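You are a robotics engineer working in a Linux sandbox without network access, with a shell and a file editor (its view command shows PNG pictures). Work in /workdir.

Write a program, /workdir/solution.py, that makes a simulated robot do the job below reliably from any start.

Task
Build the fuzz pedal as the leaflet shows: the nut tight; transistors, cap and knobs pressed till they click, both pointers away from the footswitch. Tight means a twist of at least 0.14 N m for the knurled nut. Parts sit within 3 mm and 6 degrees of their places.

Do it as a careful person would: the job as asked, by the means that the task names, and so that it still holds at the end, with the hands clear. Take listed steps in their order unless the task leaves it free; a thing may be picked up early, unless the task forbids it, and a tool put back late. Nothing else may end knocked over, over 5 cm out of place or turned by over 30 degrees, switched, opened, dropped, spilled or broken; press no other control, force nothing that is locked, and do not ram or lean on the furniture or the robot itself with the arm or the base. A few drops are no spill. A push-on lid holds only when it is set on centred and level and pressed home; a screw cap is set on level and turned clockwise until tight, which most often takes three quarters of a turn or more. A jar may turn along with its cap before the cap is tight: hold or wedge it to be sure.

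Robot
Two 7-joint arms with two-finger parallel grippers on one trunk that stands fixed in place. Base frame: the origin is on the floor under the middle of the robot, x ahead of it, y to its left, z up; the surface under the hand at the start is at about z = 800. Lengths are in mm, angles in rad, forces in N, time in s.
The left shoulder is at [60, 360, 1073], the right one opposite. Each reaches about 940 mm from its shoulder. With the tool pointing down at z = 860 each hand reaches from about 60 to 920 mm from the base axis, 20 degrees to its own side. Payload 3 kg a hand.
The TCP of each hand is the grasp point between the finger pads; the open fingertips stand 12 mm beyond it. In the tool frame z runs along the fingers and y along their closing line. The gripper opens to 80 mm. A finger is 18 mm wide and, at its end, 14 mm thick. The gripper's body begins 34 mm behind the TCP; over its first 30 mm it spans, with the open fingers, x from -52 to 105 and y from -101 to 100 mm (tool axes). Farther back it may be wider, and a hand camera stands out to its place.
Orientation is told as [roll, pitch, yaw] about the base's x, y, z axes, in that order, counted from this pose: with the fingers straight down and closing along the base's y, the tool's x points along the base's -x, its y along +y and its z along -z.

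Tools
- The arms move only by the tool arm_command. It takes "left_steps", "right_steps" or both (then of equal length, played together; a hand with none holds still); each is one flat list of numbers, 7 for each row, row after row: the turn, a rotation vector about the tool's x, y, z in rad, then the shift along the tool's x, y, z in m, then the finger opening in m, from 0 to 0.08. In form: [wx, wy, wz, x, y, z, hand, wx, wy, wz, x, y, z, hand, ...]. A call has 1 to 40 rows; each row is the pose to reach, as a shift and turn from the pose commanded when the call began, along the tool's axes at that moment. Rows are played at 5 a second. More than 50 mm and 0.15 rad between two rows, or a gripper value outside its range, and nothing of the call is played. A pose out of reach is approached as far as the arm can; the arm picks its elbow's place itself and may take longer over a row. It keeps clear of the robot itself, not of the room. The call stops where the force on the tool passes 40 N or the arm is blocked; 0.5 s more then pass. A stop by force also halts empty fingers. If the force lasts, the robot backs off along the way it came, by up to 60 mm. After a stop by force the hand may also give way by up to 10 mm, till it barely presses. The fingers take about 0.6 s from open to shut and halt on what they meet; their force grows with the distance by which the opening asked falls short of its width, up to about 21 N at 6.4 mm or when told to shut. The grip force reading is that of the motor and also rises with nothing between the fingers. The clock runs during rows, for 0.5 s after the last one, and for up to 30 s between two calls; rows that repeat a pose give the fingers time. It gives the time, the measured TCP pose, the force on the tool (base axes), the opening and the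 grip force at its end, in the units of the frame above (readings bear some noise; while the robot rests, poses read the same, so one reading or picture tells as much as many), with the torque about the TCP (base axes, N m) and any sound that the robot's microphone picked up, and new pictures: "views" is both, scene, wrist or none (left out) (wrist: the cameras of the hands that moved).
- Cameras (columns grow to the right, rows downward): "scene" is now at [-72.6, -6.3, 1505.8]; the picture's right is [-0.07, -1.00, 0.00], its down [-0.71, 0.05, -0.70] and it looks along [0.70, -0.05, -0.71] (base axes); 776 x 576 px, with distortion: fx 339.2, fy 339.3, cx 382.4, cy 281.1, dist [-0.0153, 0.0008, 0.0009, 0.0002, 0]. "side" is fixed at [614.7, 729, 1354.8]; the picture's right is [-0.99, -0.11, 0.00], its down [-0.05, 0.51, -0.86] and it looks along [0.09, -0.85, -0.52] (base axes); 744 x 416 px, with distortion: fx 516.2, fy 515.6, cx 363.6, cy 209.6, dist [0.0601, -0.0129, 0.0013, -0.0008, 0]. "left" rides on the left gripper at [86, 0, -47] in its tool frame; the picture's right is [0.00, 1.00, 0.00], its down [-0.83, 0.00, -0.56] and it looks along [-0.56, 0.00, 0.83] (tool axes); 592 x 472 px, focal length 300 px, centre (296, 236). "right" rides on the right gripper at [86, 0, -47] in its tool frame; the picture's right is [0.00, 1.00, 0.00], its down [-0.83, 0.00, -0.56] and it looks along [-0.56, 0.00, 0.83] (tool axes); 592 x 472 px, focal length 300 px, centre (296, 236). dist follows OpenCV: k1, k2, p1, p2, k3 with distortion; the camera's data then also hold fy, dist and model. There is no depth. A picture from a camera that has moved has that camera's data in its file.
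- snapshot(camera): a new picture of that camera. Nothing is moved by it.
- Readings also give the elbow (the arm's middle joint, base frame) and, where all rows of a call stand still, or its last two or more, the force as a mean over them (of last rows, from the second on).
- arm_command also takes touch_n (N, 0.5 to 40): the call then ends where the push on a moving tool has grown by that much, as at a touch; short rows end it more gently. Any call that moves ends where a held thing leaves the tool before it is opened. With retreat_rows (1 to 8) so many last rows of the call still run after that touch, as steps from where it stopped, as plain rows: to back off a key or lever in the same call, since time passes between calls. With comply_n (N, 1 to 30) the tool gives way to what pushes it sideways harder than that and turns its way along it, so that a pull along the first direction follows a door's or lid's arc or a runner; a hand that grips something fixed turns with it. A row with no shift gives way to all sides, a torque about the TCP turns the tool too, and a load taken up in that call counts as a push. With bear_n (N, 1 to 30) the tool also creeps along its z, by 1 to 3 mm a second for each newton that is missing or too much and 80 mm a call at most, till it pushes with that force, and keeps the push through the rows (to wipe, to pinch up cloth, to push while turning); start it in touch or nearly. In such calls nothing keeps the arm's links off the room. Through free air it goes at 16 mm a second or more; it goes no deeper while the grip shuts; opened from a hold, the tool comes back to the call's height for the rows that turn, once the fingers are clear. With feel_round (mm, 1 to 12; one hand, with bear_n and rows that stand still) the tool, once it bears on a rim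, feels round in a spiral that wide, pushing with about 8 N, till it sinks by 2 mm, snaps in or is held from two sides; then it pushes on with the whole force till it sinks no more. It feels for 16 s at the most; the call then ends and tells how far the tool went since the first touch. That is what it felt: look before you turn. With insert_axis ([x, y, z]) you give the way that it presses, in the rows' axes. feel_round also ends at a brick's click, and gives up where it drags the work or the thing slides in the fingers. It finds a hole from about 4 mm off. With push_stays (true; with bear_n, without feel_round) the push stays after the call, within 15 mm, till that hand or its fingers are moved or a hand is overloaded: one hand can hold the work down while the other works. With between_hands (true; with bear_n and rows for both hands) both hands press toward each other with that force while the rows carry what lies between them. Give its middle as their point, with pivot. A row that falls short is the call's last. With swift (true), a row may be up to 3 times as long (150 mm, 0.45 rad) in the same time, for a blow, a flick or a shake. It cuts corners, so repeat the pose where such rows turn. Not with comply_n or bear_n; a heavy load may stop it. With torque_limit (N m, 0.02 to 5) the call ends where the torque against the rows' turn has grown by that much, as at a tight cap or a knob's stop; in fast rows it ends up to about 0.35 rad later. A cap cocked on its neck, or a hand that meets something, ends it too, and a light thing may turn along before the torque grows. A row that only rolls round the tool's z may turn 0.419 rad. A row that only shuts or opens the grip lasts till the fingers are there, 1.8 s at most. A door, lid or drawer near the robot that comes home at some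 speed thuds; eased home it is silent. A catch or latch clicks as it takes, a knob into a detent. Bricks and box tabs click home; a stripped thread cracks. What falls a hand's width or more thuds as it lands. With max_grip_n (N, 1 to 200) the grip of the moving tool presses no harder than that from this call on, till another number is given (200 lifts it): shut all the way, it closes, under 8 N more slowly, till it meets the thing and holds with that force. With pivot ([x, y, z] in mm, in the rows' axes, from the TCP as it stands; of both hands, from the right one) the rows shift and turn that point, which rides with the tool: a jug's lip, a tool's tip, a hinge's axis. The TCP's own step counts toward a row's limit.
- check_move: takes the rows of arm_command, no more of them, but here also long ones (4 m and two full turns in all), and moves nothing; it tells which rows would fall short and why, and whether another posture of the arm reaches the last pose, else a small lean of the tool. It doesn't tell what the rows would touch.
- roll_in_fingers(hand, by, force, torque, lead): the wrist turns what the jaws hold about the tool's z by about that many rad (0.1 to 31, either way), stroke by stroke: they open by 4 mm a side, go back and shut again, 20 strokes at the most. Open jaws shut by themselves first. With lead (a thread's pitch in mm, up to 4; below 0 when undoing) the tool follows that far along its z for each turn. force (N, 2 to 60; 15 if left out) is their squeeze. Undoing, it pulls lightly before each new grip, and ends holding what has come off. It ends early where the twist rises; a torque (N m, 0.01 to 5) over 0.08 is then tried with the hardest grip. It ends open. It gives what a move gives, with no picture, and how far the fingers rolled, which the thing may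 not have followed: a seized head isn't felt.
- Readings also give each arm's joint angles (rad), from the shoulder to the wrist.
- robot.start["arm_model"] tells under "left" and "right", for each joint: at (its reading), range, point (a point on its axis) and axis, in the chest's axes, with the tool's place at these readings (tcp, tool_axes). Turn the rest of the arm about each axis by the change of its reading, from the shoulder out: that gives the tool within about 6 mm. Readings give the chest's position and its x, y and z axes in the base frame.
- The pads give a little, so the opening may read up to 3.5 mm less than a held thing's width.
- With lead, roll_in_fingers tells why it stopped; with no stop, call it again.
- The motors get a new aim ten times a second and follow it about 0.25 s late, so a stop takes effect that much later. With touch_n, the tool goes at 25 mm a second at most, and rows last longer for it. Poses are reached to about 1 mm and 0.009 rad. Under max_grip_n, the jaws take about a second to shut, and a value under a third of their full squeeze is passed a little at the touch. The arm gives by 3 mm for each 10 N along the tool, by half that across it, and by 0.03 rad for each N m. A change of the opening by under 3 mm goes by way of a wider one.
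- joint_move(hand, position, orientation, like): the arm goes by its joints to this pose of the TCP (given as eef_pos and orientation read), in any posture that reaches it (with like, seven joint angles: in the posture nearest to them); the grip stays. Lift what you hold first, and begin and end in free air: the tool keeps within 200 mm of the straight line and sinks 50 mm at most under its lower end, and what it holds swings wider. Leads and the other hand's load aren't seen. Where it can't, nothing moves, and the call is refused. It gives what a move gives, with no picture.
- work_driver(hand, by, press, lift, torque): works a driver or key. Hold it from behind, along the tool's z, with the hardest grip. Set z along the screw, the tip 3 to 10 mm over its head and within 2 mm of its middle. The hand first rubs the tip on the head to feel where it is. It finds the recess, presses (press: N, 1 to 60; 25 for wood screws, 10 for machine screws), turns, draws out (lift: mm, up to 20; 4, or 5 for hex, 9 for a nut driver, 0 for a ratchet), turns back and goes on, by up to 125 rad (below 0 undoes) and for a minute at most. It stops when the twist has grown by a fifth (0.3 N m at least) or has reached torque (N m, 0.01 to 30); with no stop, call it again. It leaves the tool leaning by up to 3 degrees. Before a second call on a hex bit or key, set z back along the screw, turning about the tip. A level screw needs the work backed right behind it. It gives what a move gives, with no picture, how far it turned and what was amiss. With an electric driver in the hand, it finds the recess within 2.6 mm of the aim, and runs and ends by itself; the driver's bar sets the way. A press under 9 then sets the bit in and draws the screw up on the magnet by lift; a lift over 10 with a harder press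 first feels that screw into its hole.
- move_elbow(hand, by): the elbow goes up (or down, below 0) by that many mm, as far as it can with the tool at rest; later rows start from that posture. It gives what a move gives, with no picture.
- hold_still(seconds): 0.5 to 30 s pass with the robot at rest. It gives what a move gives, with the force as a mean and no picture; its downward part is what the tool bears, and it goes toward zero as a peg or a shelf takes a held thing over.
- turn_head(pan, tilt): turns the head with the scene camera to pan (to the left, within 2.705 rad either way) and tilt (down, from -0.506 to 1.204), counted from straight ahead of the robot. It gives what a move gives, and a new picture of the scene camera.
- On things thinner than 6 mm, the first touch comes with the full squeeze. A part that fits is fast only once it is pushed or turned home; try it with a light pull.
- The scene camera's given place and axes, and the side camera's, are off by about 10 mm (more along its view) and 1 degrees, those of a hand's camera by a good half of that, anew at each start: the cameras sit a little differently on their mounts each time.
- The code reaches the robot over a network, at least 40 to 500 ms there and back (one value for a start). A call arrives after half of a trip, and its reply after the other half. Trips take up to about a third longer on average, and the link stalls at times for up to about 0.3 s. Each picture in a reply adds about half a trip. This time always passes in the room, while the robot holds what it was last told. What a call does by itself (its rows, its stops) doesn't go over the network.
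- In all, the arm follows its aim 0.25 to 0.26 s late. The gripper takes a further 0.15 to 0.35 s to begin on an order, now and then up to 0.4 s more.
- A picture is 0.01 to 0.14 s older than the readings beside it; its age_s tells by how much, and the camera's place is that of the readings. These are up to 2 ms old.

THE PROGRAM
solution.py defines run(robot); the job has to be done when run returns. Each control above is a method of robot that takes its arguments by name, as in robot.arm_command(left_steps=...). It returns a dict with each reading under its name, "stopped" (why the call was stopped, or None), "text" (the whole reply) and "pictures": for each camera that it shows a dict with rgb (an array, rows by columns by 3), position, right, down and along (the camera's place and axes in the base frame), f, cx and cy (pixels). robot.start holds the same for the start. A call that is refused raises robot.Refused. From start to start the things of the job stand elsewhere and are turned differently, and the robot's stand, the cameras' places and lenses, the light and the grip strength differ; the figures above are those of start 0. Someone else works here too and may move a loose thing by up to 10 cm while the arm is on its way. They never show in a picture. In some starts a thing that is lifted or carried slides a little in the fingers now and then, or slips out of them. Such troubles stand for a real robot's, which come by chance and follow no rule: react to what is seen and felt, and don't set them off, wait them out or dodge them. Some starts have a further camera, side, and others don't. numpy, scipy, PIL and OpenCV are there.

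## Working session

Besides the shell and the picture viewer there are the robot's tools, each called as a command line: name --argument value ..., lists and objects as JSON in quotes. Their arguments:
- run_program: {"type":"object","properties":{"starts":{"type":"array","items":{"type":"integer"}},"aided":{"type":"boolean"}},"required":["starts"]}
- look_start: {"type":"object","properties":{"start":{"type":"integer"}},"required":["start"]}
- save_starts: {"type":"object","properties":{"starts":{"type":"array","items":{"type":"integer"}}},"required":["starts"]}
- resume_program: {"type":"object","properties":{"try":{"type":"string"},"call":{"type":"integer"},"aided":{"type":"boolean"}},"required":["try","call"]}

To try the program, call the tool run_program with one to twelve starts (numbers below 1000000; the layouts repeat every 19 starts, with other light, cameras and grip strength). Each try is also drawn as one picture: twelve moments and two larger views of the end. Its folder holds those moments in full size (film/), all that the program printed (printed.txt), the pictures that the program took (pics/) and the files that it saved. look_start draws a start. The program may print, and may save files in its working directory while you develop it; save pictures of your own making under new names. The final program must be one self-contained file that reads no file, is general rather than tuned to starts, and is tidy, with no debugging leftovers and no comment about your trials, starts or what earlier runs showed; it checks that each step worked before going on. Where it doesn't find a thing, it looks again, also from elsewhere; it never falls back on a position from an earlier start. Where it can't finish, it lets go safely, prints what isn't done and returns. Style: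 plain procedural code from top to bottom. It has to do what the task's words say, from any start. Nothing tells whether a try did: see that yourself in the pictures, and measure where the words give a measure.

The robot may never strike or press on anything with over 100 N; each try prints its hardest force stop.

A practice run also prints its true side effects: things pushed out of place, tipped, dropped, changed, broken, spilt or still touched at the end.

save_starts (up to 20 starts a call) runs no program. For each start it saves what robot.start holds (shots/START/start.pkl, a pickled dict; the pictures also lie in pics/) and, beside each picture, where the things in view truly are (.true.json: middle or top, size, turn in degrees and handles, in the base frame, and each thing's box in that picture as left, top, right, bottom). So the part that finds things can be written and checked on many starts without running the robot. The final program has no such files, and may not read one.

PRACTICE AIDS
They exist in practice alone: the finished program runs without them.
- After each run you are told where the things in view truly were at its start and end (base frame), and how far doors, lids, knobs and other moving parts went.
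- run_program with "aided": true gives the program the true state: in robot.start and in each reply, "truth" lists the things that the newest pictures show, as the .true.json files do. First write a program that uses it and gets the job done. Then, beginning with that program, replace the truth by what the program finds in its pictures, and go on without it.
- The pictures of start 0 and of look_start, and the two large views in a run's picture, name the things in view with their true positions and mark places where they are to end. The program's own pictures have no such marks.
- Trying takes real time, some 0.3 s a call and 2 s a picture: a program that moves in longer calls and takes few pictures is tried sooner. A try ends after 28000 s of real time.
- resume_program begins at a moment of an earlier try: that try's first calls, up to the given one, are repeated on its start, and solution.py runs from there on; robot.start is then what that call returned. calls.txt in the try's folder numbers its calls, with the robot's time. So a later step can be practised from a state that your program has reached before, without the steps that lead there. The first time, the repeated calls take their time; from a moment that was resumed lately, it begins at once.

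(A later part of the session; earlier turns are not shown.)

View /workdir/dev/m.png

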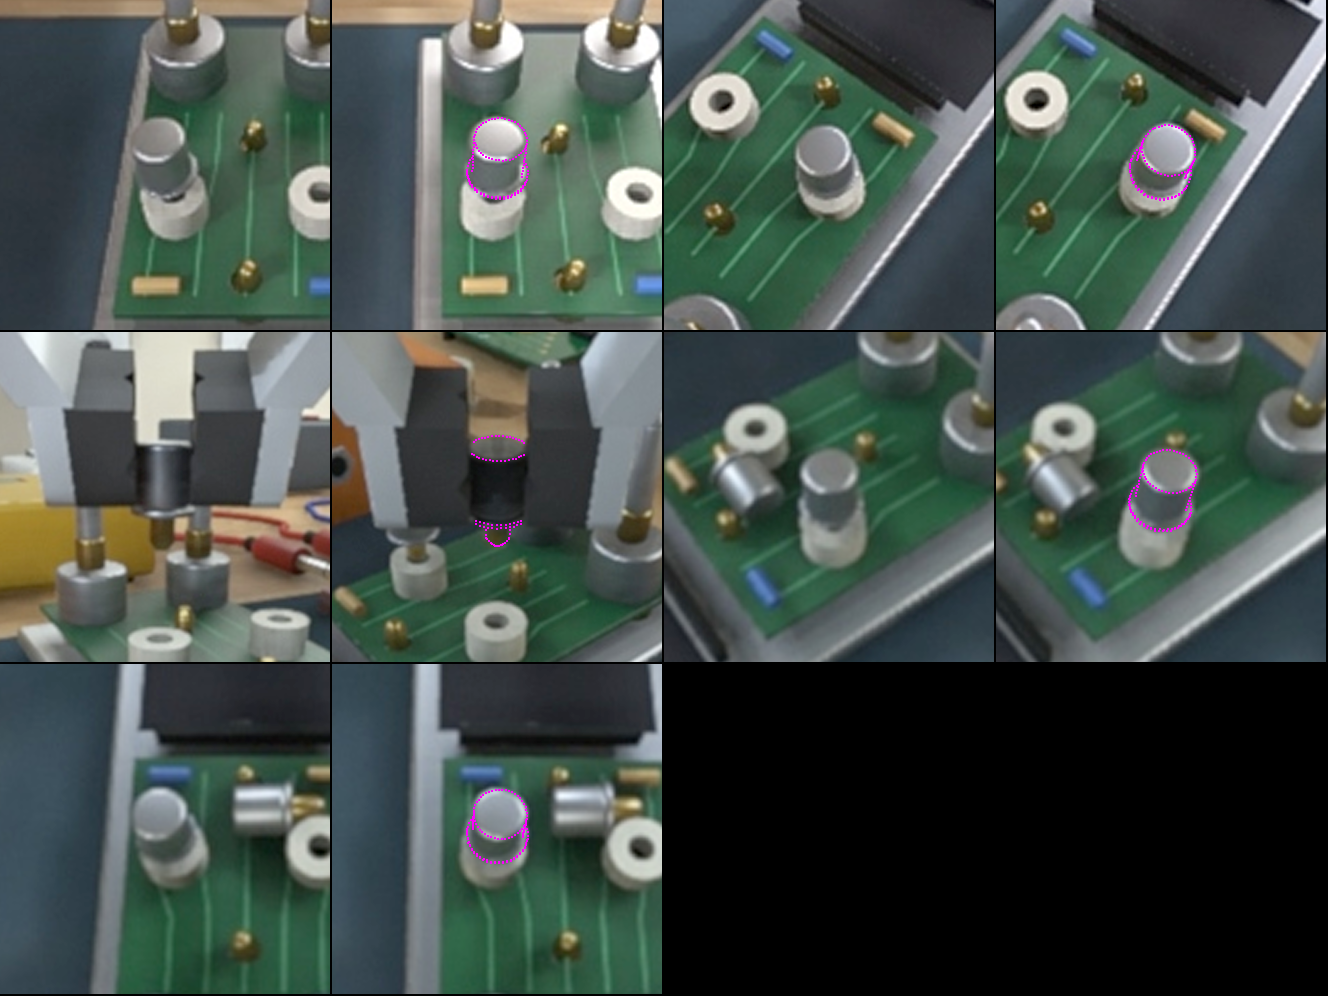

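```bash
cd /workdir && W=150 dev/A 043_start322 | head -70
```

```text
== 043_start322
207 ASIDE cap 10.96281366718932
226 set down cap [ -46.62 -145.13 -1.62 0.54] 1.2 6
233 DROP cap [715. -16. 916.] 0.3
233 travel right stopped in row 22 (right hand): the held thing left the tool; the commanded pose is now th 279.3 [ 719. -144. 863.] [713. -28. 923.] 
362 DROP transistor 1 [783. 12. 871.] 0.0
362 travel right stopped in row 17 (right hand): the held thing left the tool; the commanded pose is now th 13.2 [781. 13. 871.] [782. 12. 884.] [ 0.2
362 STEP fit_part transistor 1 1
435 plan transistor 1 ('right', 'rest', 7.0, 15.0, 29, 1)
464 set down transistor 1 [-49.75 -84.07 2.83 -0. ] 1.4 95
483 STEP fit_part transistor 1 2
523 plan transistor 1 ('right', 'pass', 2.6, 4.2, 18, 0)
555 meeting [ 765.38 -3.25 1015.28 0. 0. 0. ] 0.2 0.0
570 offered [[-0.02, 0.06, 1.0], [0.07, -1.12, 1.1]] [ 0.67 0.76 144.27 0.27]
577 taking None 1.52
593 heard: thud
593 DROP transistor 1 [767. -5. 975.] 0.1
593 travel left stopped in row 5 (left hand): the held thing left the tool; the commanded pose is now the 163.7 [782. 15. 870.] [767. 1. 985.] [ 0.23 
593 STEP fit_part transistor 1 3
656 plan transistor 1 ('right', 'rest', 7.2, 15.0, 28, 3)
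688 set down transistor 1 [-49.73 -84.34 2.3 0. ] 1.5 95
703 STEP fit_part transistor 1 4
731 plan transistor 1 ('right', 'pass', 2.5, 4.2, 18, 3)
754 meeting [765.33 -6.11 990.17 0. 0. -0. ] 0.2 0.0
771 offered [[-0.03, 0.05, 1.0], [-0.22, -0.55, 0.32]] [ 0.66 0.77 150.53 0.24]
778 taking None 1.03
832 (6 pecks)
888 in hand [ 2.58 0.04 -1.24] [-0. 9.9 0. ] [0.69 0.67 0.29 0.78 0.57] 7.9 [782.4 -16.1 859.2]
911 inspect transistor 2 [-1.8 1.7 -7.2] [ -2.4 15.2 -73.6] [ 0.5 0.64 77.31 0. ] False
911 STEP fit_part transistor 2 1
924 locate transistor 2 [783.1 -15.4 834.8] tilt 19 yaw -71.9 [ 0.27 0.58 33.91] off [-0.2 -0.6 0.1]
973 plan transistor 2 ('right', 'rest', 6.1, 9.2, 16, 1)
992 set down transistor 2 [-49.73 -85.05 2.73 -0.04] 1.5 94
1007 STEP fit_part transistor 2 2
1041 plan transistor 2 ('left', 'pass', 2.6, 4.2, 18, 5)
1077 meeting [ 765.37 -11.95 1000.87 -0. 0. -0. ] 0.2 0.0
1095 offered [[0.03, 0.02, 1.0], [1.05, -0.25, 0.73]] [ 0.71 0.77 156.95 0.14]
1101 taking None 1.02
1143 inspect transistor 2 [-1.3 -0.5 0. ] [ -12.6 -4.4 -123.1] [ 0.73 0.76 186.51 0. ] False
1143 STEP fit_part transistor 2 3
1758 plan cap ('right', 'rest', 10.8, 22, 36, 9)
1781 over cap [ 0. 0. -2.55 0. ] 0.0
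1781 STEP fit_part cap 1
1829 plan cap ('right', 'rest', 10.8, 22, 36, 10)
1842 over cap [ 0. 0. -2.55 0. ] 0.0
1842 STEP fit_part cap 2
1887 plan cap ('right', 'rest', 10.8, 22, 36, 11)
1900 over cap [ 0. 0. -2.55 0. ] 0.0
1900 STEP fit_part cap 3
1940 plan cap ('right', 'rest', 10.7, 22, 36, 8)
1952 over cap [ 0. 0. -2.55 0. ] 0.0
1952 STEP fit_part cap 4
1997 plan cap ('right', 'rest', 10.8, 22, 36, 8)
2010 over cap [ 0. 0. -2.55 0. ] 0.0
2010 STEP fit_part cap 5
2052 plan cap ('right', 'rest', 10.8, 22, 36, 8)
2064 over cap [ 0. 0. -2.55 0. ] 0.0
2064 STEP fit_part cap 6
2107 plan cap ('right', 'rest', 10.8, 22, 36, 12)
2119 over cap [ 0. 0. -2.55 0. ] 0.0
2119 STEP fit_part cap 7
2162 plan cap ('right', 'rest', 10.8, 22, 36, 8)
2175 over cap [ 0. 0. -2.55 0. ] 0.0
2175 STEP fit_part cap 8
2219 plan cap ('right', 'rest', 10.8, 22, 36, 9)
2231 over cap [ 0. 0. -2.55 0. ] 0.0
2231 STEP fit_part cap 9
2279 plan cap ('right', 'rest', 10.7, 22, 36, 8)
2291 over cap [ 0. 0. -2.55 0. ] 0.0
2291 STEP fit_part cap 10
```

```bash
cd /workdir && W=150 dev/A 043_start318 | head -70
```

```text
== 043_start318
320 plan transistor 1 ('right', 'rest', 14.7, 15.0, 30, 50)
345 grip right 15.0 1.0 0.1
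348 STEP fit_part transistor 1 1
364 locate transistor 1 [ 890.9 -184.3 815.2] tilt 95 yaw 126.5 [ 0.33 0.21 -38.48] off [ 13.7 -10.3 9.8]
383 locate transistor 1 [ 894.8 -196.4 805.4] tilt 95 yaw 140.7 [0 0] off [0. 0. 0.]
383 locate transistor 1 [ 894.8 -196.4 805.4] tilt 95 yaw 140.7 [0 0] off [0. 0. 0.]
383 locate transistor 1 [ 894.8 -196.4 805.4] tilt 95 yaw 140.7 [0 0] off [0. 0. 0.]
609 locate transistor 2 [885.1 -75.4 808. ] tilt 0 yaw 100.9 [ 0.36 0.44 14.93] off [-0.4 -1. -4.5]
651 locate transistor 2 [ 921.7 -125.7 807. ] tilt 87 yaw 78.6 [ 0.52 0.19 15.57] off [ 0.5 -0.1 -0.4]
651 locate transistor 2 [ 894.8 -196.5 805.4] tilt 95 yaw -49.2 [0 0] off [0. 0. 0.]
681 locate transistor 2 [935.7 -90.6 806.8] tilt 87 yaw -97.0 [0.48 0.2 7.72] off [-0.6 0.2 1.4]
753 locate transistor 2 [ 903.1 -250.9 806. ] tilt 85 yaw 83.4 [0 0] off [0. 0. 0.]
798 locate transistor 2 [931.4 206.6 809.5] tilt 37 yaw 130.5 [ 0.28 0.26 -34.11] off [ 0.9 -6. -2.3]
798 locate transistor 2 [ 895. -196.8 805.4] tilt 95 yaw 134.5 [0 0] off [0. 0. 0.]
798 STEP fit_part transistor 2 1
880 locate transistor 2 [893.2 -46.6 818.8] tilt 0 yaw 32.5 [ 0.37 0.83 99.47] off [-1. 0.5 0.2]
902 locate transistor 2 [935.7 -90.5 806.7] tilt 87 yaw -106.6 [0.48 0.2 7.77] off [ 0.8 0.1 -0.6]
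927 locate transistor 2 [ 921.6 -125.6 807.1] tilt 87 yaw 80.7 [ 0.52 0.18 14.28] off [ 0.6 0.1 -0.3]
1056 locate transistor 2 [975. 109.7 807.5] tilt 36 yaw -85.6 [ 0.38 0.2 -77.94] off [13.4 3.1 -4.4]
1056 locate transistor 2 [ 985.8 -347.9 809.2] tilt 95 yaw -77.2 [0 0] off [0. 0. 0.]
1099 locate transistor 2 [951.9 31.9 803.8] tilt 39 yaw -153.2 [ 0.44 0.39 -12.35] off [ 2.1 -11.3 -11.4]
1099 STEP fit_part transistor 2 2
1154 locate transistor 2 [884.1 -76.4 811.1] tilt 43 yaw -165.1 [ 0.41 0.54 61.94] off [-0.3 -1.2 -3.4]
1232 locate transistor 2 [ 880.4 -372.2 805.4] tilt 95 yaw -29.6 [0 0] off [0. 0. 0.]
1285 locate transistor 2 [887.6 -75.5 811.9] tilt 147 yaw 32.1 [ 0.42 0.46 37.29] off [ 3.4 -2.2 0.4]
1285 STEP fit_part transistor 2 3
1321 locate transistor 2 [ 901.5 -209.7 807.2] tilt 86 yaw 83.7 [0 0] off [0. 0. 0.]
1415 survey ['transistor 2']
1415 STEP fit_part transistor 2 4
1503 locate transistor 2 [733.9 63.2 831.7] tilt 95 yaw -113.0 [ -0.03 0.57 -10.29] off [ -4.8 4.1 -23. ]
1635 locate transistor 2 [874.9 340.8 806.9] tilt 37 yaw 73.0 [ 0.24 0.79 90.78] off [-0.6 0.6 1.7]
1693 locate transistor 2 [ 624.2 -229.5 805.5] tilt 16 yaw -93.7 [ 0.44 0.81 125.01] off [ 0.2 2.5 -1.4]
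1693 STEP fit_part transistor 2 5
1817 locate transistor 2 [ 846.2 -249.5 805.4] tilt 95 yaw 104.8 [0 0] off [0. 0. 0.]
1817 STEP fit_part transistor 2 6
2021 locate transistor 2 [914.9 117.7 808.2] tilt 170 yaw 178.4 [ 0.39 0.28 -51.75] off [-2.5 13.1 2.8]
2021 STEP fit_part transistor 2 7
2195 locate transistor 2 [723.5 335.3 818. ] tilt 82 yaw -159.8 [ 0.14 0.7 42.18] off [ 4.9 -7.3 11.2]
2235 locate transistor 2 [961.9 77.6 830.8] tilt 130 yaw 19.4 [ 0.45 0.61 36.63] off [-28.8 3.1 18.8]
2284 locate transistor 2 [ 869.2 -117.9 806.3] tilt 48 yaw -12.4 [ 0.32 0.28 -22.37] off [-1.9 -3.4 -7.4]
2284 STEP fit_part transistor 2 8
2416 locate transistor 2 [981.7 148.1 805.1] tilt 69 yaw 153.2 [ 0.26 0.09 -117.47] off [-1.4 1.7 -0.3]
2416 STEP fit_part transistor 2 9
2500 locate transistor 2 [769. 33.7 840.3] tilt 143 yaw -151.4 [ 0.21 0.64 11.21] off [-1.1 0.6 0.8]
2582 survey ['transistor 2']
2582 STEP fit_part transistor 2 10
2717 survey ['transistor 2']
2717 STEP fit_part transistor 2 11
2841 survey ['transistor 2']
2841 STEP fit_part transistor 2 12
2979 survey ['transistor 2']
2979 STEP fit_part transistor 2 13
3157 locate transistor 2 [ 845. -213.7 805.4] tilt 95 yaw 106.6 [ 0.35 0.32 -1.19] off [-0.9 -0.8 -0. ]
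3190 locate transistor 2 [ 858.3 -213.3 808.3] tilt 44 yaw 152.0 [ 0.43 0.38 36.71] off [-3.5 -5.6 2.8]
3223 END the transistor 2 could not be fitted set()
```

```bash
cd /workdir && cat src/70_grasp.py
```

```text
# ---------------------------------------------------------------- planning grasps

AWKWARD, IMPOSSIBLE = 15.0, 50.0
RELEASE = 7.5


def patch(xs, zs):
    return grid_of(np.linspace(*xs, 2 + int(np.ptp(xs))), [0], np.linspace(*zs, 2 + int(2 * np.ptp(zs))))


def grip(uses, span, sides, xs, zs, avoid=((0, 0), (99, 99)), frame=np.eye(4), cost=0):
    """A way to hold a part: the pads close along the frame's y, from one of so many sides, on the patch xs by zs,
    and keep off the patch to avoid."""
    middle = [np.mean(xs), 0, np.mean(zs)]
    return {'uses': uses, 'span': span, 'sides': sides, 'frame': frame @ pose_of(middle), 'cost': cost,
            'patch': patch(xs, zs) - middle, 'avoid': patch(*avoid) - middle}


def end_grip(height, radius):
    return grip(['rest'], height, 2, (-radius, radius), (-radius, radius), frame=pose_of((0, 0, height / 2), (np.pi / 2, 0, 0)))


BOTH_USES = ['seat', 'rest']
GRIPS = {'board': [grip(BOTH_USES, 48.2, 2, (-6, 6), (-1.5, 2.5)), grip(BOTH_USES, 34.9, 2, (POT_X - 3, POT_X + 3), (15, 36))],
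         'cover': [grip(BOTH_USES, 58.2, 2, (-7, 7), (17, 32))],
         'battery': [grip(BOTH_USES, 48.3, 2, (-7.5, 7.5), (4, 9), frame=pose_of((0.35, 0, 0)) @ spin(np.pi / 2)),
                     grip(['rest'], 25.6, 2, (-7.5, 7.5), (3, 13))],
         'transistor': [grip(BOTH_USES, 9.2, 720, (0, 0), (8, 16), ((-3.5, 3.5), (5.6, 6.4))),
                        grip(['pass'], 4.2, 720, (0, 0), (1, 3.5), ((-30, 30), (5.6, 7)))],
         'nut': [grip(BOTH_USES, 21.5, 720, (0, 0), (1.5, 9)), end_grip(9.6, 7)],
         'cap': [grip(BOTH_USES, 22, 720, (0, 0), (1.5, 9)), end_grip(12.7, 5)],
         'knob': [grip(BOTH_USES, 19.8, 720, (0, 0), (5, 16), ((-6, 6), (0, 3))), end_grip(16.8, 6)]}
# Side, lean, shift across and along the pads, clearance, two slips of alignment, turn on the seat.
GRASP_BOUNDS = ((-0.1, 1.1), (-np.pi, np.pi), (-8, 8), (0, 14), (5, 14), (-1, 1), (-1, 1), (-3.5, 3.5))


def grips_of(name):
    return next(grips for kind, grips in GRIPS.items() if kind in name)


def pinch(name):
    """A last resort for a small part that has fallen over: the pads close on it from any side, and turn it as they may."""
    size, upright = shape_of(name)['size'], inverse(state['parts'][name]) @ pose_of(middle_of(name))
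    core = np.vstack([ring_points(2, share * size[2], 8) for share in (0.05, 0.4, 0.6, 0.95)])
    return dict(grip(['rest'], size.max() - 1, 720, (0, 0), (0, 0), frame=upright, cost=3), patch=apply(inverse(upright), core))


def lean_of(poses):
    return angle_between(poses[..., :3, 2], -UP)


def backed(pose, distance):
    """The pose drawn back upward, square to the closing line, so that the pads slide past what is between them."""
    closing = pose[:3, 1]
    return pose_of(distance * unit(UP - closing * closing[2])) @ pose


def minimise(cost, bounds, effort=12):
    """Improves many random points by trial steps, keeping ever fewer of them. Returns the best as a row, and its cost."""
    random, (low, high) = state['random'], np.transpose(bounds)
    points = random.uniform(low, high, (40 * effort ** 2, len(low)))
    costs = np.concatenate([cost(batch) for batch in np.split(points, effort)])
    for keep in np.geomspace(10 * effort, 1, effort + 2).round().astype(int):
        order = np.argsort(costs)[:keep]
        size = (20 * effort // keep, keep, len(low))
        steps = random.normal(size=size) * 0.1 ** random.uniform(0.7, 2.3, size[:2] + (1,)) * (random.random(size) < 0.5)
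        trials = np.clip(points[order] + steps * (high - low), low, high)
        family, marks = np.vstack([points[None, order], trials]), np.vstack([costs[order], cost(np.vstack(trials)).reshape(-1, keep)])
        points, costs = family[marks.argmin(0), np.arange(keep)], marks.min(0)
    return points, costs[0]


def limit(excess):
    return np.where(excess > 0, IMPOSSIBLE + excess, 0)


def pose_costs(hand, poses, shut, opened):
    """How ill each pose suits a hand whose fingers move between two openings."""
    angles, beyond = solve_joints(hand, poses)
    fingers = np.minimum(*(room_under(apply(poses, finger_points(opening)), [0, 1]) for opening in (shut, opened)))
    body = room_under(apply(poses, BODY_POINTS), [0, 1])
    lacks = np.maximum([beyond + 3, 1 - fingers[0], 2 - body[0], -arm_room(hand, angles)], 0).T
    strain = 0.6 * np.maximum(1.1 - angles[:, 3], 0) + 0.3 * np.maximum(np.abs(angles[:, 6] - MIDDLE_ROLL) - 2.2, 0)
    return (limit(np.maximum(lacks - [4.5, 1, 2, 10], 0).sum(1)) + np.minimum(lacks, 10) @ [0.3, 3, 1.5, 0.5] + strain
            + 0.05 * np.clip(-fingers[1], 0, 10) + 0.1 * np.clip(-body[1], 0, 15))


def landing_costs(name, placed):
    """How ill a part lands from these poses: a transistor is laid on its side, all else stood upright."""
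    return 1.5 * (tilt_of(placed) - LYING * ('transistor' in name)) ** 2


def grasps_of(way, x):
    """For rows of grasp figures: the tool's pose on the part once held and while it closes, the opening, and the hold's cost."""
    side, lean, across, along, clearance = x[:, :5].T
    slips = 0.7 * (x[:, 5:7] - np.clip(x[:, 5:7], -0.5, 0.5))
    sides = spin(2 * np.pi * np.round(side * way['sides']) / way['sides'])
    frames, pads = way['frame'] @ sides, pitch(lean) @ DOWN @ pose_of(np.c_[-across, 0 * across, -along])

    def depth(tools, points):
        across, _, along = np.moveaxis(apply(inverse(tools), points), -1, 0)
        return np.min([9 - np.abs(across), along + 4.5, TIP - along], 0)
    depths = depth(sides @ pads, way['patch'])
    share = np.clip(depths - 0.5, 0, 1).mean(1)
    slip = np.abs(slips).sum(1)
    costs = (limit(np.maximum(20 * (0.33 - share), depth(pads, way['avoid']).max(1) + 1)) + 1.5 * (1 - share) ** 2 + 0.3 * (1 - share)
             + 0.03 * np.abs(across) + 0.01 * np.abs(along - 5) + 0.04 * (14 - clearance) + 6 * slip + 100 * slip ** 2
             + way['cost'] * (0.5 + 0.17 * np.mean(np.clip(3 - depths, 0, 4) ** 2, 1)))
    closing = frames @ pose_of(turn=np.c_[slips[:, 0], 0 * slip, slips[:, 1]]) @ pads
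    return frames @ pads, closing, way['span'] + clearance + 20 * slip, costs


def holding_costs(name, use, loads):
    """How ill each pose in the hand suits the use, wherever the part is to go."""
    skin = shape_of(name)['skin'][:, 0]
    skin = apply(loads, skin[::len(skin) // 100 + 1])
    costs = limit((-skin[..., 2] - 30 - 0.2 * np.abs(skin[..., 0])).max(1))
    lean = np.arctan2(loads[:, 0, 2], -loads[:, 2, 2])
    if use == 'seat':
        return costs + limit(30 * (np.abs(lean) - 0.7)) + 2 * lean ** 2 + ('knob' in name) * 5 * np.maximum(-lean - 0.1, 0)
    if use == 'pass':
        return costs + limit(30 * (np.abs(np.abs(lean) - 1.8) - 0.4)) + 2 + (lean > 0) * (0.3 + 8 * np.maximum(1.8 - lean, 0))
    leans = np.linspace(-0.44, 0.8, 12)[:, None]
    return costs + 5 + (landing_costs(name, pitch(leans) @ DOWN @ loads) + 0.3 * leans ** 2).min(0)


def seating_poses(name, loads, turns):
    return seat_of(name) @ spin(turns * (name in ANY_TURN)) @ inverse(loads)


def grasp_costs(hand, name, way, use, x):
    pose = state['parts'][name]
    grasps, closing, opening, costs = grasps_of(way, x)
    picks = pose @ closing
    costs += 1.2 * lean_of(picks) ** 2 + 6 * (use == 'seat' and tilt_of(pose) > 0.2 and 'transistor' not in name)
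    costs += limit(30 * np.maximum(lean_of(picks) - 1, np.abs(picks[:, 2, 1]) - 0.4))
    for missed in state['misses']:
        apart = np.sum((picks[:, :3, 3] - missed[:3, 3]) ** 2, 1) / 60 + (1 - (picks[:, :3, 1] @ missed[:3, 1]) ** 2) / 0.1
        costs += 3 * np.exp(-apart)
    live = costs < IMPOSSIBLE
    if live.any():
        costs[live] += holding_costs(name, use, inverse(grasps[live]))
    live = costs < IMPOSSIBLE
    if live.any():
        costs[live] += pose_costs(hand, picks[live], way['span'], opening[live])
    if live.any() and use == 'seat':
        costs[live] += pose_costs(hand, seating_poses(name, inverse(grasps[live]), x[live, 7]), way['span'], way['span'] + RELEASE)
    return costs + 10 * IMPOSSIBLE * ~live


def plan_taking(hand, name):
    """The best hold on the can of a transistor that is to be taken from the other hand and seated: cost, grasp and span."""
    can = grips_of(name)[0]

    def taking_costs(x):
        grasps, _, _, costs = grasps_of(can, x)
        seats = seating_poses(name, inverse(grasps), x[:, 7])
        return costs + holding_costs(name, 'seat', inverse(grasps)) + pose_costs(hand, seats, can['span'], can['span'] + RELEASE)
    x, cost = minimise(taking_costs, ((0, 0), (-0.5, 0), (-2, 2), (0, 8), (14, 14), (0, 0), (0, 0), (-3.5, 3.5)), 24)
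    return cost, grasps_of(can, x)[0][0], can['span']


def plan_grasp(name, uses=('seat', 'pass', 'rest')):
    """The best way to take the part: to seat it, else to pass it to the other hand, else to set it down better.

    Where there is none, its cost is IMPOSSIBLE."""
    update_heights(without=name)
    best = {'cost': IMPOSSIBLE}
    ways = grips_of(name) + [pinch(name)] * bool(shape_of(name)['size'].max() < 30 and tilt_of(state['parts'][name]) > 1)
    hands = [hand for hand in HANDS if np.linalg.norm(middle_of(name) - shoulder(hand)) < 990]
    for effort in (12, 24):
        for (use, least), way, hand in itertools.product((('seat', 0), ('pass', 2.2), ('rest', 5.1)), ways, hands):
            if use in uses and use in way['uses'] and best['cost'] > least + way['cost'] / 2:
                x, cost = minimise(lambda x: grasp_costs(hand, name, way, use, x), GRASP_BOUNDS, effort)
                if use == 'pass' and cost < best['cost']:
                    cost += plan_taking(other_hand(hand), name)[0]
                if cost < best['cost']:
                    (grasp,), (closing,), (opening,), _ = grasps_of(way, x)
                    best = dict(cost=cost, hand=hand, use=use, grasp=grasp, closing=closing, span=way['span'], opening=opening)
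        if best['cost'] < 10:
            break
    update_heights()
    return best
```

```bash
cd /workdir && cat src/20_space.py src/30_survey.py
```

```text
# ---------------------------------------------------------------- free space

MAP_CORNER = np.array([250.0, -750.0])
MAP_SIZE = (900, 1500)
HIGH_Z = 1080.0
TALL_Z = 875.0
CARRYING_Z = 885.0
PARKED = {hand: pose_of((340, 440 * SIDE[hand], 1150)) @ DOWN for hand in HANDS}
FINGER_POINTS = np.vstack([box_points((-9, 9), (1, 14.5), (-4.5, TIP), 4.5)] + [
    box_points((-10.5, 10.5), (7, outer), (z, z), 5.5) for outer, z in ((17, -8), (20, -14), (23, -21), (26, -28))])
BODY_POINTS = np.vstack([
    box_points((-18, 18), (-104, 104), (-34, -34), 9), box_points((-19, 19), (-104, 104), (-60, -47), 13),
    box_points((-23, 23), (-104, 104), (-110, -75), 23), box_points((-52, -27), (-18, 18), (-81, -44), 9),
    box_points((75, 110), (-14, 14), (-82, -48), 10), box_points((30, 75), (-14, 14), (-100, -80), 15),
    box_points((-25, 25), (45, 95), (-160, -115), 25)] + [ring_points(48, z, 16) for z in (-110, -140, -170, -200)])
SWAYS = pose_of(turn=[(0, 0, 0), (0.3, 0, 0), (-0.3, 0, 0), (0, 0, 0.7), (0, 0, -0.7)])
FOREARM = ((0, 0), (0, 70), (0.15, 65), (0.3, 50), (0.45, 25), (0.6, 0), (0.8, 0))
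BALL_POINTS = np.vstack([ring_points(1, 0, 16), ring_points(0.8, -0.6, 12), ring_points(0.4, -0.92, 6)])


def disc(radius):
    return cv2.getStructuringElement(cv2.MORPH_ELLIPSE, (2 * radius + 1, 2 * radius + 1))


def cells(points):
    return tuple(np.clip((points[..., k] - (MAP_CORNER[k] - 0.5)).astype(np.int32), 0, MAP_SIZE[k] - 1) for k in (0, 1))


def set_heights(heights):
    """Keeps three maps of what stands on the bench: a tight one, one with a margin, and one with more margin round tall things."""
    heights = heights.astype(np.float32)
    wide = cv2.dilate(heights, disc(9)) + 3
    state['heights'] = [cv2.dilate(heights, disc(2)), wide, np.maximum(wide, cv2.dilate(wide * (wide > TALL_Z + 40), disc(11)))]


def room_under(points, maps):
    """The least free height under each set of points, by each of these maps."""
    rows, columns = cells(points)
    index = rows * MAP_SIZE[1] + columns
    return np.array([(points[..., 2] - state['heights'][k].take(index)).min(-1) for k in maps])


def finger_points(opening):
    finger = FINGER_POINTS + np.multiply.outer(opening, [[0, 0.5, 0]])
    return np.concatenate([finger, finger * [1, -1, 1]], -2)


def hand_room(poses, margin=1):
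    """Free height under the gripper at any opening; below zero it would touch."""
    return room_under(apply(poses, np.vstack([BODY_POINTS, *finger_points([0, 40, 80])])), [margin])[0]


def arm_room(hand, angles, margin=1):
    """Free height under the wrist and forearm for rows of joint angles."""
    _, axes, points = forward(hand, angles)
    wrist, elbow = points[:, 5], points[:, 3]
    middles = np.stack([points[:, 6], (wrist + points[:, 6]) / 2]
                       + [wrist + share * (elbow - wrist) + bulge * axes[:, 5] for share, bulge in FOREARM], 1)
    return room_under((middles[:, :, None] + 60 * BALL_POINTS).reshape(len(angles), -1, 3), [margin])[0]


def load_room(hand, poses):
    """Free height under what the hand holds."""
    if hand not in state['held']:
        return np.full(len(poses), np.inf)
    name, load = state['held'][hand]
    return room_under(apply(poses @ load, shape_of(name)['edges'][::4, 0]), [1])[0]


def usable(hand, poses):
    """Whether the arm reaches each pose with ease and with room to spare."""
    angles, beyond = solve_joints(hand, poses)
    return (beyond < -3) & (arm_room(hand, angles, 2) > 0) & (hand_room(poses, 2) > 12)


def raise_elbow(robot, hand):
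    """Brings the arm back to the posture with the elbow up, on which all checks of its room rest."""
    postures = np.array([joints(hand), solve_joints(hand, tool_pose(hand)[None])[0][0]])
    elbow, wanted = forward(hand, postures)[2][:, 3]
    if np.linalg.norm(wanted - elbow) > 60 and wanted[2] > elbow[2] + 5:
        before = tool_pose(hand), joints(hand), state['reading']['time_s']  #DBG
        take_reading(robot.move_elbow(hand=hand, by=float(wanted[2] - elbow[2] + 20)))
        log('   elbow', hand, (wanted - elbow).round(), (wanted - forward(hand, joints(hand)[None])[2][0, 3]).round(), round(miss(hand, before[0]), 1), round(state['reading']['time_s'] - before[2], 1), before[1][:3], joints(hand)[:3])  #DBG


def rise(hand, pose, level):
    """Poses from this one up to the level, drawn toward the shoulder as far as the arm's length requires."""
    poses = raised(pose, np.linspace(0, max(level - pose[2, 3], 0), 24))
    angles, beyond = solve_joints(hand, poses)
    pulls = 1.2 * np.maximum(beyond - max(beyond[0], -3), 0) * (angles[:, 3] < sum(ELBOW_OFFSETS) + 0.25)
    return pose_of(np.outer(pulls, unit((shoulder(hand) - pose[:3, 3]) * [1, 1, 0]))) @ poses


def route(hand, goal):
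    """The lowest way to the goal that has room, as three paths: up, across by the joints, and down.

    Where the direct way has no room, the arm swings round before it stretches, or after it has folded."""
    here = tool_pose(hand)
    lowest = max(min(here[2, 3], goal[2, 3]), CARRYING_Z * (miss(hand, goal) > 70))
    levels = np.arange(lowest, max(lowest, here[2, 3], goal[2, 3], HIGH_Z + 110) + 1, 20.0)
    routes = []
    for level, (swing, stretch) in itertools.product(levels, ((0.5, 0.5), (1, 0), (0, 1))):
        up, down = rise(hand, here, level), rise(hand, goal, level)[::-1]
        (first, last), beyond = solve_joints(hand, np.array([up[-1], down[0]]))
        first[6] = joints(hand)[6] + wrapped(first[6] - joints(hand)[6])
        middle = first + (last - first) * np.r_[swing, [stretch] * 5, 0.5]
        between = np.vstack([np.linspace(a, b, int(np.abs(b - a).sum() / 0.04) + 2) for a, b in ((first, middle), (middle, last))])
        across = forward(hand, between)[0]
        arm = arm_room(hand, np.vstack([solve_joints(hand, up[::4])[0], between, solve_joints(hand, down[3::4])[0]]))
        margin = np.clip(min(arm[0], arm[-1]) - 3, 0, 25)
        lacks = np.r_[15 - hand_room(across), 15 - load_room(hand, across), margin - arm, 30 * (beyond - 12)]
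        routes.append((np.linalg.norm(np.maximum(lacks, 0)), up, [*across[1:-1], down[0]], down))
        if routes[-1][0] == 0:
            break
    if min(way[0] for way in routes) > 0: log('  ROUTE', hand, round(min(way[0] for way in routes)), here[:3, 3].round(), goal[:3, 3].round())  #DBG
    return min(routes, key=lambda way: way[0])[1:]


def travel(robot, hand, goal, opening=None):
    """Goes over everything in the way to the goal. Tells whether the hand got there with all it held."""
    other, holding = other_hand(hand), hand in state['held']
    if goal is not PARKED[hand] and other not in state['held'] and miss(other, PARKED[other]) > 40:
        travel(robot, other, PARKED[other])
    for _ in range(2):
        up, across, down = route(hand, goal)
        stopped = (miss(hand, up[-1]) > 1 and sweep(robot, hand, up)) or sweep(robot, hand, across, opening)
        if not stopped or stopped == FELL_SHORT:
            raise_elbow(robot, hand)
        if not stopped and miss(hand, goal) > 3:
            stopped = sweep(robot, hand, down, step=30)
        if stopped: log('  travel', hand, stopped, round(miss(hand, goal), 1), goal[:3, 3].round(), tool_pose(hand)[:3, 3].round(), joints(hand).round(2), solve_joints(hand, goal[None])[0][0].round(2))  #DBG
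        if stopped != FELL_SHORT:
            break
    if not stopped and miss(hand, goal) > 3:
        move(robot, hand, goal)
    if not stopped and miss(hand, goal) > 3: log('  travel', hand, stopped, round(miss(hand, goal), 1), goal[:3, 3].round(), tool_pose(hand)[:3, 3].round(), joints(hand).round(2), solve_joints(hand, goal[None])[0][0].round(2))  #DBG
    return miss(hand, goal) < 4 and holding == (hand in state['held'])


def viewing_pose(target, distance, yaw, slant):
    """Tool poses whose camera looks at the target along the heading yaw, slant away from straight down."""
    aim = pose_of(target) @ spin(yaw) @ pitch(-np.asarray(slant)) @ DOWN @ spin(np.pi / 2)
    return aim @ pose_of(np.multiply.outer(distance, -UP)) @ inverse(CAMERA_MOUNT)


def photo(robot, hand):
    picture = take_reading(robot.snapshot(camera=hand))['pictures'][hand]
    axes = Rotation.from_matrix(np.c_[picture['right'], picture['down'], picture['along']])
    lens = np.array([[picture['f'], 0, picture['cx'] - 0.5], [0, picture['f'], picture['cy'] - 0.5], [0, 0, 1]])
    fingers = [tool_pose(each) @ spin(turn) @ pose_of((0, width(each) / 2, 0)) for each in HANDS for turn in (0, np.pi)]
    return {'rgb': np.ascontiguousarray(picture['rgb']), 'hand': hand, 'lens': lens, 'opening': width(hand),
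            'given': pose_of(picture['position'], axes.as_rotvec()), 'fingers': fingers}


def stereo_pair(robot, hand, middles, distances):
    """Two pictures taken side by side, from the first of these viewpoints that the arm can use."""
    poses = np.array([middles @ pose_of(np.outer(np.minimum(distances, 240) * share, (0, 1, 0))) for share in (-0.11, 0.11)])
    for first in range(0, len(middles), 60):
        good = usable(hand, poses[:, first:first + 60].reshape(-1, 4, 4)).reshape(2, -1).all(0)
        if good.any():
            chosen = first + np.argmax(good)
            pair = [dict(photo(robot, hand), nearest=0.55 * min(distances[chosen], 245))
                    for pose in poses[:, chosen] if travel(robot, hand, pose, 80)]
            return [pair] if len(pair) == 2 else []
    return []


def overview(robot):
    """Stereo pairs of the bench from above all that may stand on it."""
    set_heights(np.full(MAP_SIZE, HIGH_Z - 12))
    for hand in HANDS:
        here = tool_pose(hand)
        move(robot, hand, raised(here, max(HIGH_Z + 50 - here[2, 3], 1)))
    yaws, slants = np.array(list(itertools.product((0, -0.3, 0.3, -0.6, 0.6, -1, 1), (0, 0.15, 0.3)))).T
    pairs = []
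    for hand in HANDS:
        for y, yaw, slant in ((380, 0.9, 0.7), (260, 0.7, 0.55), (40, -1.0, 0.3), (120, -2.6, 0.05)):
            distances = (HIGH_Z + 130 - MAT_Z) / np.cos(slant + slants)
            middles = viewing_pose((700, SIDE[hand] * y, MAT_Z), distances, SIDE[hand] * yaw + yaws, slant + slants)
            pairs += stereo_pair(robot, hand, middles, distances)
    return pairs


def look(robot, target, distance, name=None):
    """Two stereo pairs of a point from different sides, with as little as possible in the line of sight."""
    yaws, slants, distances, sway = np.array(list(itertools.product(
        np.arange(20) * np.pi / 10, (0.15, 0.4, 0.62, 0.85), distance * np.array([1, 1.2, 1.5, 2]), range(len(SWAYS))))).T
    middles = viewing_pose(target, distances, yaws, slants) @ CAMERA_MOUNT @ SWAYS[sway.astype(int)] @ inverse(CAMERA_MOUNT)
    rays = unit((middles @ CAMERA_MOUNT)[:, :3, 3] - target)
    sight = target + ring_points(6, 0, 4)[:, None] + rays[:, None, None] * np.arange(4.0, distance, 4)[:, None]
    update_heights(without=name)
    hidden = (sight[..., 2] < state['heights'][0][cells(sight)]).any(2).mean(1)
    update_heights()
    cost = 2 * hidden + 2 * distances / distance + np.abs(slants - 0.55) + 0.25 * (sway > 0)
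    pairs = []
    for hand in sorted(HANDS, key=lambda hand: -SIDE[hand] * target[1]):
        for _ in range(2 - len(pairs)):
            order = np.argsort(cost + 0.08 * np.linalg.norm(turn_of(middles @ inverse(tool_pose(hand))), axis=1))
            taken = stereo_pair(robot, hand, middles[order], distances[order])
            for first, second in taken:
                used = (first['given'][:3, 3] + second['given'][:3, 3]) / 2 - target
                cost = cost + 2 * np.maximum(0.9 - angle_between(rays, used), 0)
            pairs += taken
    return pairs


# ---------------------------------------------------------------- cameras and the bench

def camera(view):
    return view['given'] @ state['correction'][view['hand']]


def project(view, points):
    local = apply(inverse(camera(view)), points)
    return (local / np.maximum(local[..., 2:], 1.0) @ view['lens'].T)[..., :2]


def open_pixels(view):
    """Mask of the pixels that the hand's own fingers leave free."""
    mask = np.full(view['rgb'].shape[:2], 255, np.uint8)
    half = view['opening'] / 2
    boxes = (((-9, 9), (half, half + 15), (-5.5, TIP)), ((-11, 11), (half + 6, half + 28), (-45, -4.5)))
    for box, mirror in itertools.product(boxes, (1, -1)):
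        corners = apply(view['given'] @ inverse(CAMERA_MOUNT), box_points(*box, 99) * [1, mirror, 1])
        cv2.fillConvexPoly(mask, cv2.convexHull(project(view, corners).round().astype(np.int32)), 0)
    return cv2.erode(mask, disc(2), borderValue=0)


def flatten(view, image, plane, size, step):
    """The image as it lies on a plane: rows run along the plane's x, columns along its y."""
    local = inverse(camera(view)) @ plane
    warp = view['lens'] @ np.c_[local[:3, 1] * step, local[:3, 0] * step, local[:3, 3]]
    return cv2.warpPerspective(image, warp, size[::-1], flags=cv2.WARP_INVERSE_MAP | cv2.INTER_LINEAR)


def calibrate(views):
    """Finds how each camera sits on its mount, from features that several pictures share."""
    plane, step = pose_of((450, -480, MAT_Z)), 0.9
    sift = cv2.SIFT_create(nfeatures=900, contrastThreshold=0.02)
    for view in views:
        if 'features' not in view:
            grey = flatten(view, cv2.cvtColor(view['rgb'], cv2.COLOR_RGB2GRAY), plane, (680, 1070), step)
            mask = cv2.erode(flatten(view, open_pixels(view), plane, (680, 1070), step), disc(8))
            spots, words = sift.detectAndCompute(grey, mask)
            places = apply(plane, np.reshape([(s.pt[1] - 0.25, s.pt[0] - 0.25, 0) for s in spots], (-1, 3)) * step)
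            view['features'] = places, unit(apply(inverse(camera(view)), places)), words
    matches = []
    for (i, first), (j, second) in itertools.combinations(enumerate(views), 2):
        (places, rays, words), (places2, rays2, words2) = first['features'], second['features']
        if min(len(places), len(places2)) > 10:
            matches += [(i, j, *rays[a.queryIdx], *rays2[a.trainIdx]) for a, b in cv2.BFMatcher().knnMatch(words, words2, k=2)
                        if a.distance < 0.7 * b.distance and np.linalg.norm(places[a.queryIdx] - places2[a.trainIdx]) < 60]
    matches = np.reshape(matches, (-1, 8))
    i, j = matches[:, :2].astype(int).T
    given = np.array([view['given'] for view in views])
    which = [HANDS.index(view['hand']) for view in views]

    def corrections(x):
        return pose_of(x.reshape(2, 6)[:, :3], x.reshape(2, 6)[:, 3:] / 500)

    def residuals(x):
        cameras = given @ corrections(x)[which]
        a = (cameras[i, :3, :3] @ matches[:, 2:5, None])[..., 0]
        b = (cameras[j, :3, :3] @ matches[:, 5:8, None])[..., 0]
        base = cameras[j, :3, 3] - cameras[i, :3, 3]
        scale = np.sqrt(np.sum(np.cross(base, a) ** 2 + np.cross(base, b) ** 2, 1)) + 1e-6
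        return np.r_[300 * np.sum(np.cross(a, b) * base, 1) / scale, 0.03 * x]

    x = np.zeros(12)
    for spread in (4, 1, 0.3):
        x = least_squares(residuals, x, loss='cauchy', f_scale=spread, max_nfev=15).x
    state['correction'] = dict(zip(HANDS, corrections(x)))


def depth_points(pair):
    """Points on the surfaces that both pictures of a stereo pair show."""
    first, second = (camera(view) for view in pair)
    across = second[:3, 3] - first[:3, 3]
    baseline = np.linalg.norm(across)
    down = unit(np.cross(first[:3, 2], across))
    axes = pose_of(first[:3, 3], Rotation.from_matrix(np.c_[across / baseline, down, np.cross(across / baseline, down)]).as_rotvec())
    lens, (rows, columns), reach = pair[0]['lens'], pair[0]['rgb'].shape[:2], 128
    images, masks = [], []
    for view in pair:
        warp = view['lens'] @ camera(view)[:3, :3].T @ axes[:3, :3] @ inverse(lens) @ [[1, 0, -reach], [0, 1, 0], [0, 0, 1]]
        flags = cv2.WARP_INVERSE_MAP | cv2.INTER_LINEAR
        image = np.log(cv2.GaussianBlur(view['rgb'].astype(np.float32), (0, 0), 0.7) + 12)
        image = np.clip((image - 2.5) * 82, 0, 255).astype(np.uint8)
        images.append(cv2.warpPerspective(image, warp, (columns + reach, rows), flags=flags))
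        masks.append(cv2.warpPerspective(cv2.erode(open_pixels(view), disc(5)), warp, (columns + reach, rows), flags=flags) > 250)
    matcher = cv2.StereoSGBM_create(0, reach, 5, P1=600, P2=4000, disp12MaxDiff=1, uniquenessRatio=12, speckleWindowSize=120,
                                    speckleRange=1, mode=cv2.STEREO_SGBM_MODE_HH)
    shift = matcher.compute(*images) / 16
    v, u = np.nonzero((shift > 4) & masks[0])
    seen = masks[1][v, np.maximum(u - shift[v, u].astype(int), 0)]
    v, u = v[seen], u[seen]
    rays = np.c_[u - reach, v, np.ones(len(u))] @ inverse(lens).T
    return apply(axes, rays * (lens[0, 0] * baseline / shift[v, u])[:, None])


def sensed_layer(pair):
    """Height map of one stereo pair in cells of 2 mm, a little low where it is unsure; 0 where it shows nothing."""
    if 'layer' not in pair[0]:
        points, eye = depth_points(pair), camera(pair[0])[:3, 3]
        distance = np.linalg.norm(points - eye, axis=1)
        layer = np.zeros(np.floor_divide(MAP_SIZE, 2), np.float32)
        lowered = np.where(distance > pair[0]['nearest'], points[:, 2] - (distance / 190) ** 2, 0)
        np.maximum.at(layer, tuple(index // 2 for index in cells(points)), lowered)
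        pair[0]['layer'] = cv2.morphologyEx(layer, cv2.MORPH_CLOSE, disc(1))
    return pair[0]['layer']


def modelled_heights(names):
    heights = np.full(MAP_SIZE, TABLE_Z, np.float32)
    for name in names:
        model, pose = shape_of(name), state['parts'][name]
        rows, columns = cells(apply(pose, model['corners']))
        index = np.mgrid[rows.min():rows.max() + 1, columns.min():columns.max() + 1].reshape(2, -1)
        starts = np.c_[index.T + MAP_CORNER, np.full(index.shape[1], TABLE_Z + 200)]
        tops = TABLE_Z + 200 * (1 - first_hit(model, pose, starts, starts - 200 * UP))
        heights[tuple(index)] = np.maximum(heights[tuple(index)], tops)
    return heights


def update_heights(without=None):
    """Renews the map from the clutter and the known parts that no hand holds."""
    names = set(state['parts']) - {without} - {name for name, _ in state['held'].values()}
    state['support'] = modelled_heights(names)
    set_heights(np.maximum(state['support'], state['clutter']))


def bare_ground(views, places):
    """Which places on the ground show the colour of the bare mat or bench in at least two pictures."""
    votes = np.zeros(places.shape[:2])
    for view in views:
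        pixels = project(view, places)
        near = (sample(open_pixels(view), pixels)[..., 0] > 250) & (np.linalg.norm(places - camera(view)[:3, 3], axis=2) < 380)
        colours = sample(view['rgb'], pixels)[near]
        wood, teal = (likeness(colours, view['hand'], colour) for colour in ('wood', 'teal'))
        votes[near] += wood + teal * (places[near, 2] > TABLE_Z) > 0.6
    return votes >= 2


def complete_tall_things(heights):
    """Tall things beside the mat show only in part: they are taken to go on outward, and to rise and fall behind like a tent."""
    row, column = np.floor_divide(cells(middle_of('mat')), 2)
    slope = 4.0 * (np.arange(len(heights))[:, None] - row)
    for side in (heights[:, column + 131:], heights[:, column - 131::-1]):
        side[:] = np.maximum(side, np.maximum.accumulate(np.where(side > TALL_Z, side, 0), 1))
        rising = np.where(side > TALL_Z + 65 * (slope > 100), side - slope, -np.inf).max(0) + slope
        side[:] = np.maximum(side, np.minimum(np.minimum(rising, 3 * HIGH_Z - 2 * rising), HIGH_Z - 10))


def note_clutter(pairs, around=None):
    """Maps what the stereo pairs show besides the known parts, everywhere or around one point.

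    A height counts where two pairs agree or one shows a broad patch, unless the bare ground is seen there."""
    ranked = np.sort([sensed_layer(pair) for pair in pairs], 0)
    broad = cv2.morphologyEx(ranked[-1], cv2.MORPH_OPEN, disc(5))
    heights = cv2.medianBlur(np.maximum(ranked[-2], np.where(broad > TALL_Z, broad, 0)), 3)
    heights[[0, -1]] = heights[:, [0, -1]] = 0
    closed = cv2.morphologyEx(heights, cv2.MORPH_CLOSE, disc(12))
    heights = np.where((closed > TALL_Z) & (heights == 0), closed, heights)
    if around is None:
        complete_tall_things(heights)
    places = np.dstack([2 * np.moveaxis(np.indices(heights.shape), 0, 2) + MAP_CORNER + 0.5, heights])
    places[..., 2] = ground_under(places)
    known = state['clutter'][::2, ::2]
    renewed = (heights > 0) & ((known < TALL_Z) | (heights > known))
    if around is not None:
        renewed &= np.linalg.norm(places[..., :2] - around[:2], axis=2) < 60
    heights = np.where(renewed, heights, known)
    low = heights < np.where(places[..., 2] > TABLE_Z, TALL_Z, TABLE_Z + 25)
    modelled = cv2.dilate(modelled_heights(set(state['parts']) - {'mat'}), disc(4))[::2, ::2]
    heights[(low & bare_ground(sum(pairs, []), places)) | (heights < places[..., 2] + 3.5)] = 0
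    heights[(modelled > TABLE_Z) & (heights < TALL_Z + 10)] = 0
    heights = np.where(low, cv2.morphologyEx(heights, cv2.MORPH_OPEN, disc(1)), heights)
    state['clutter'] = np.kron(heights, np.ones((2, 2), np.float32))
    update_heights()
```

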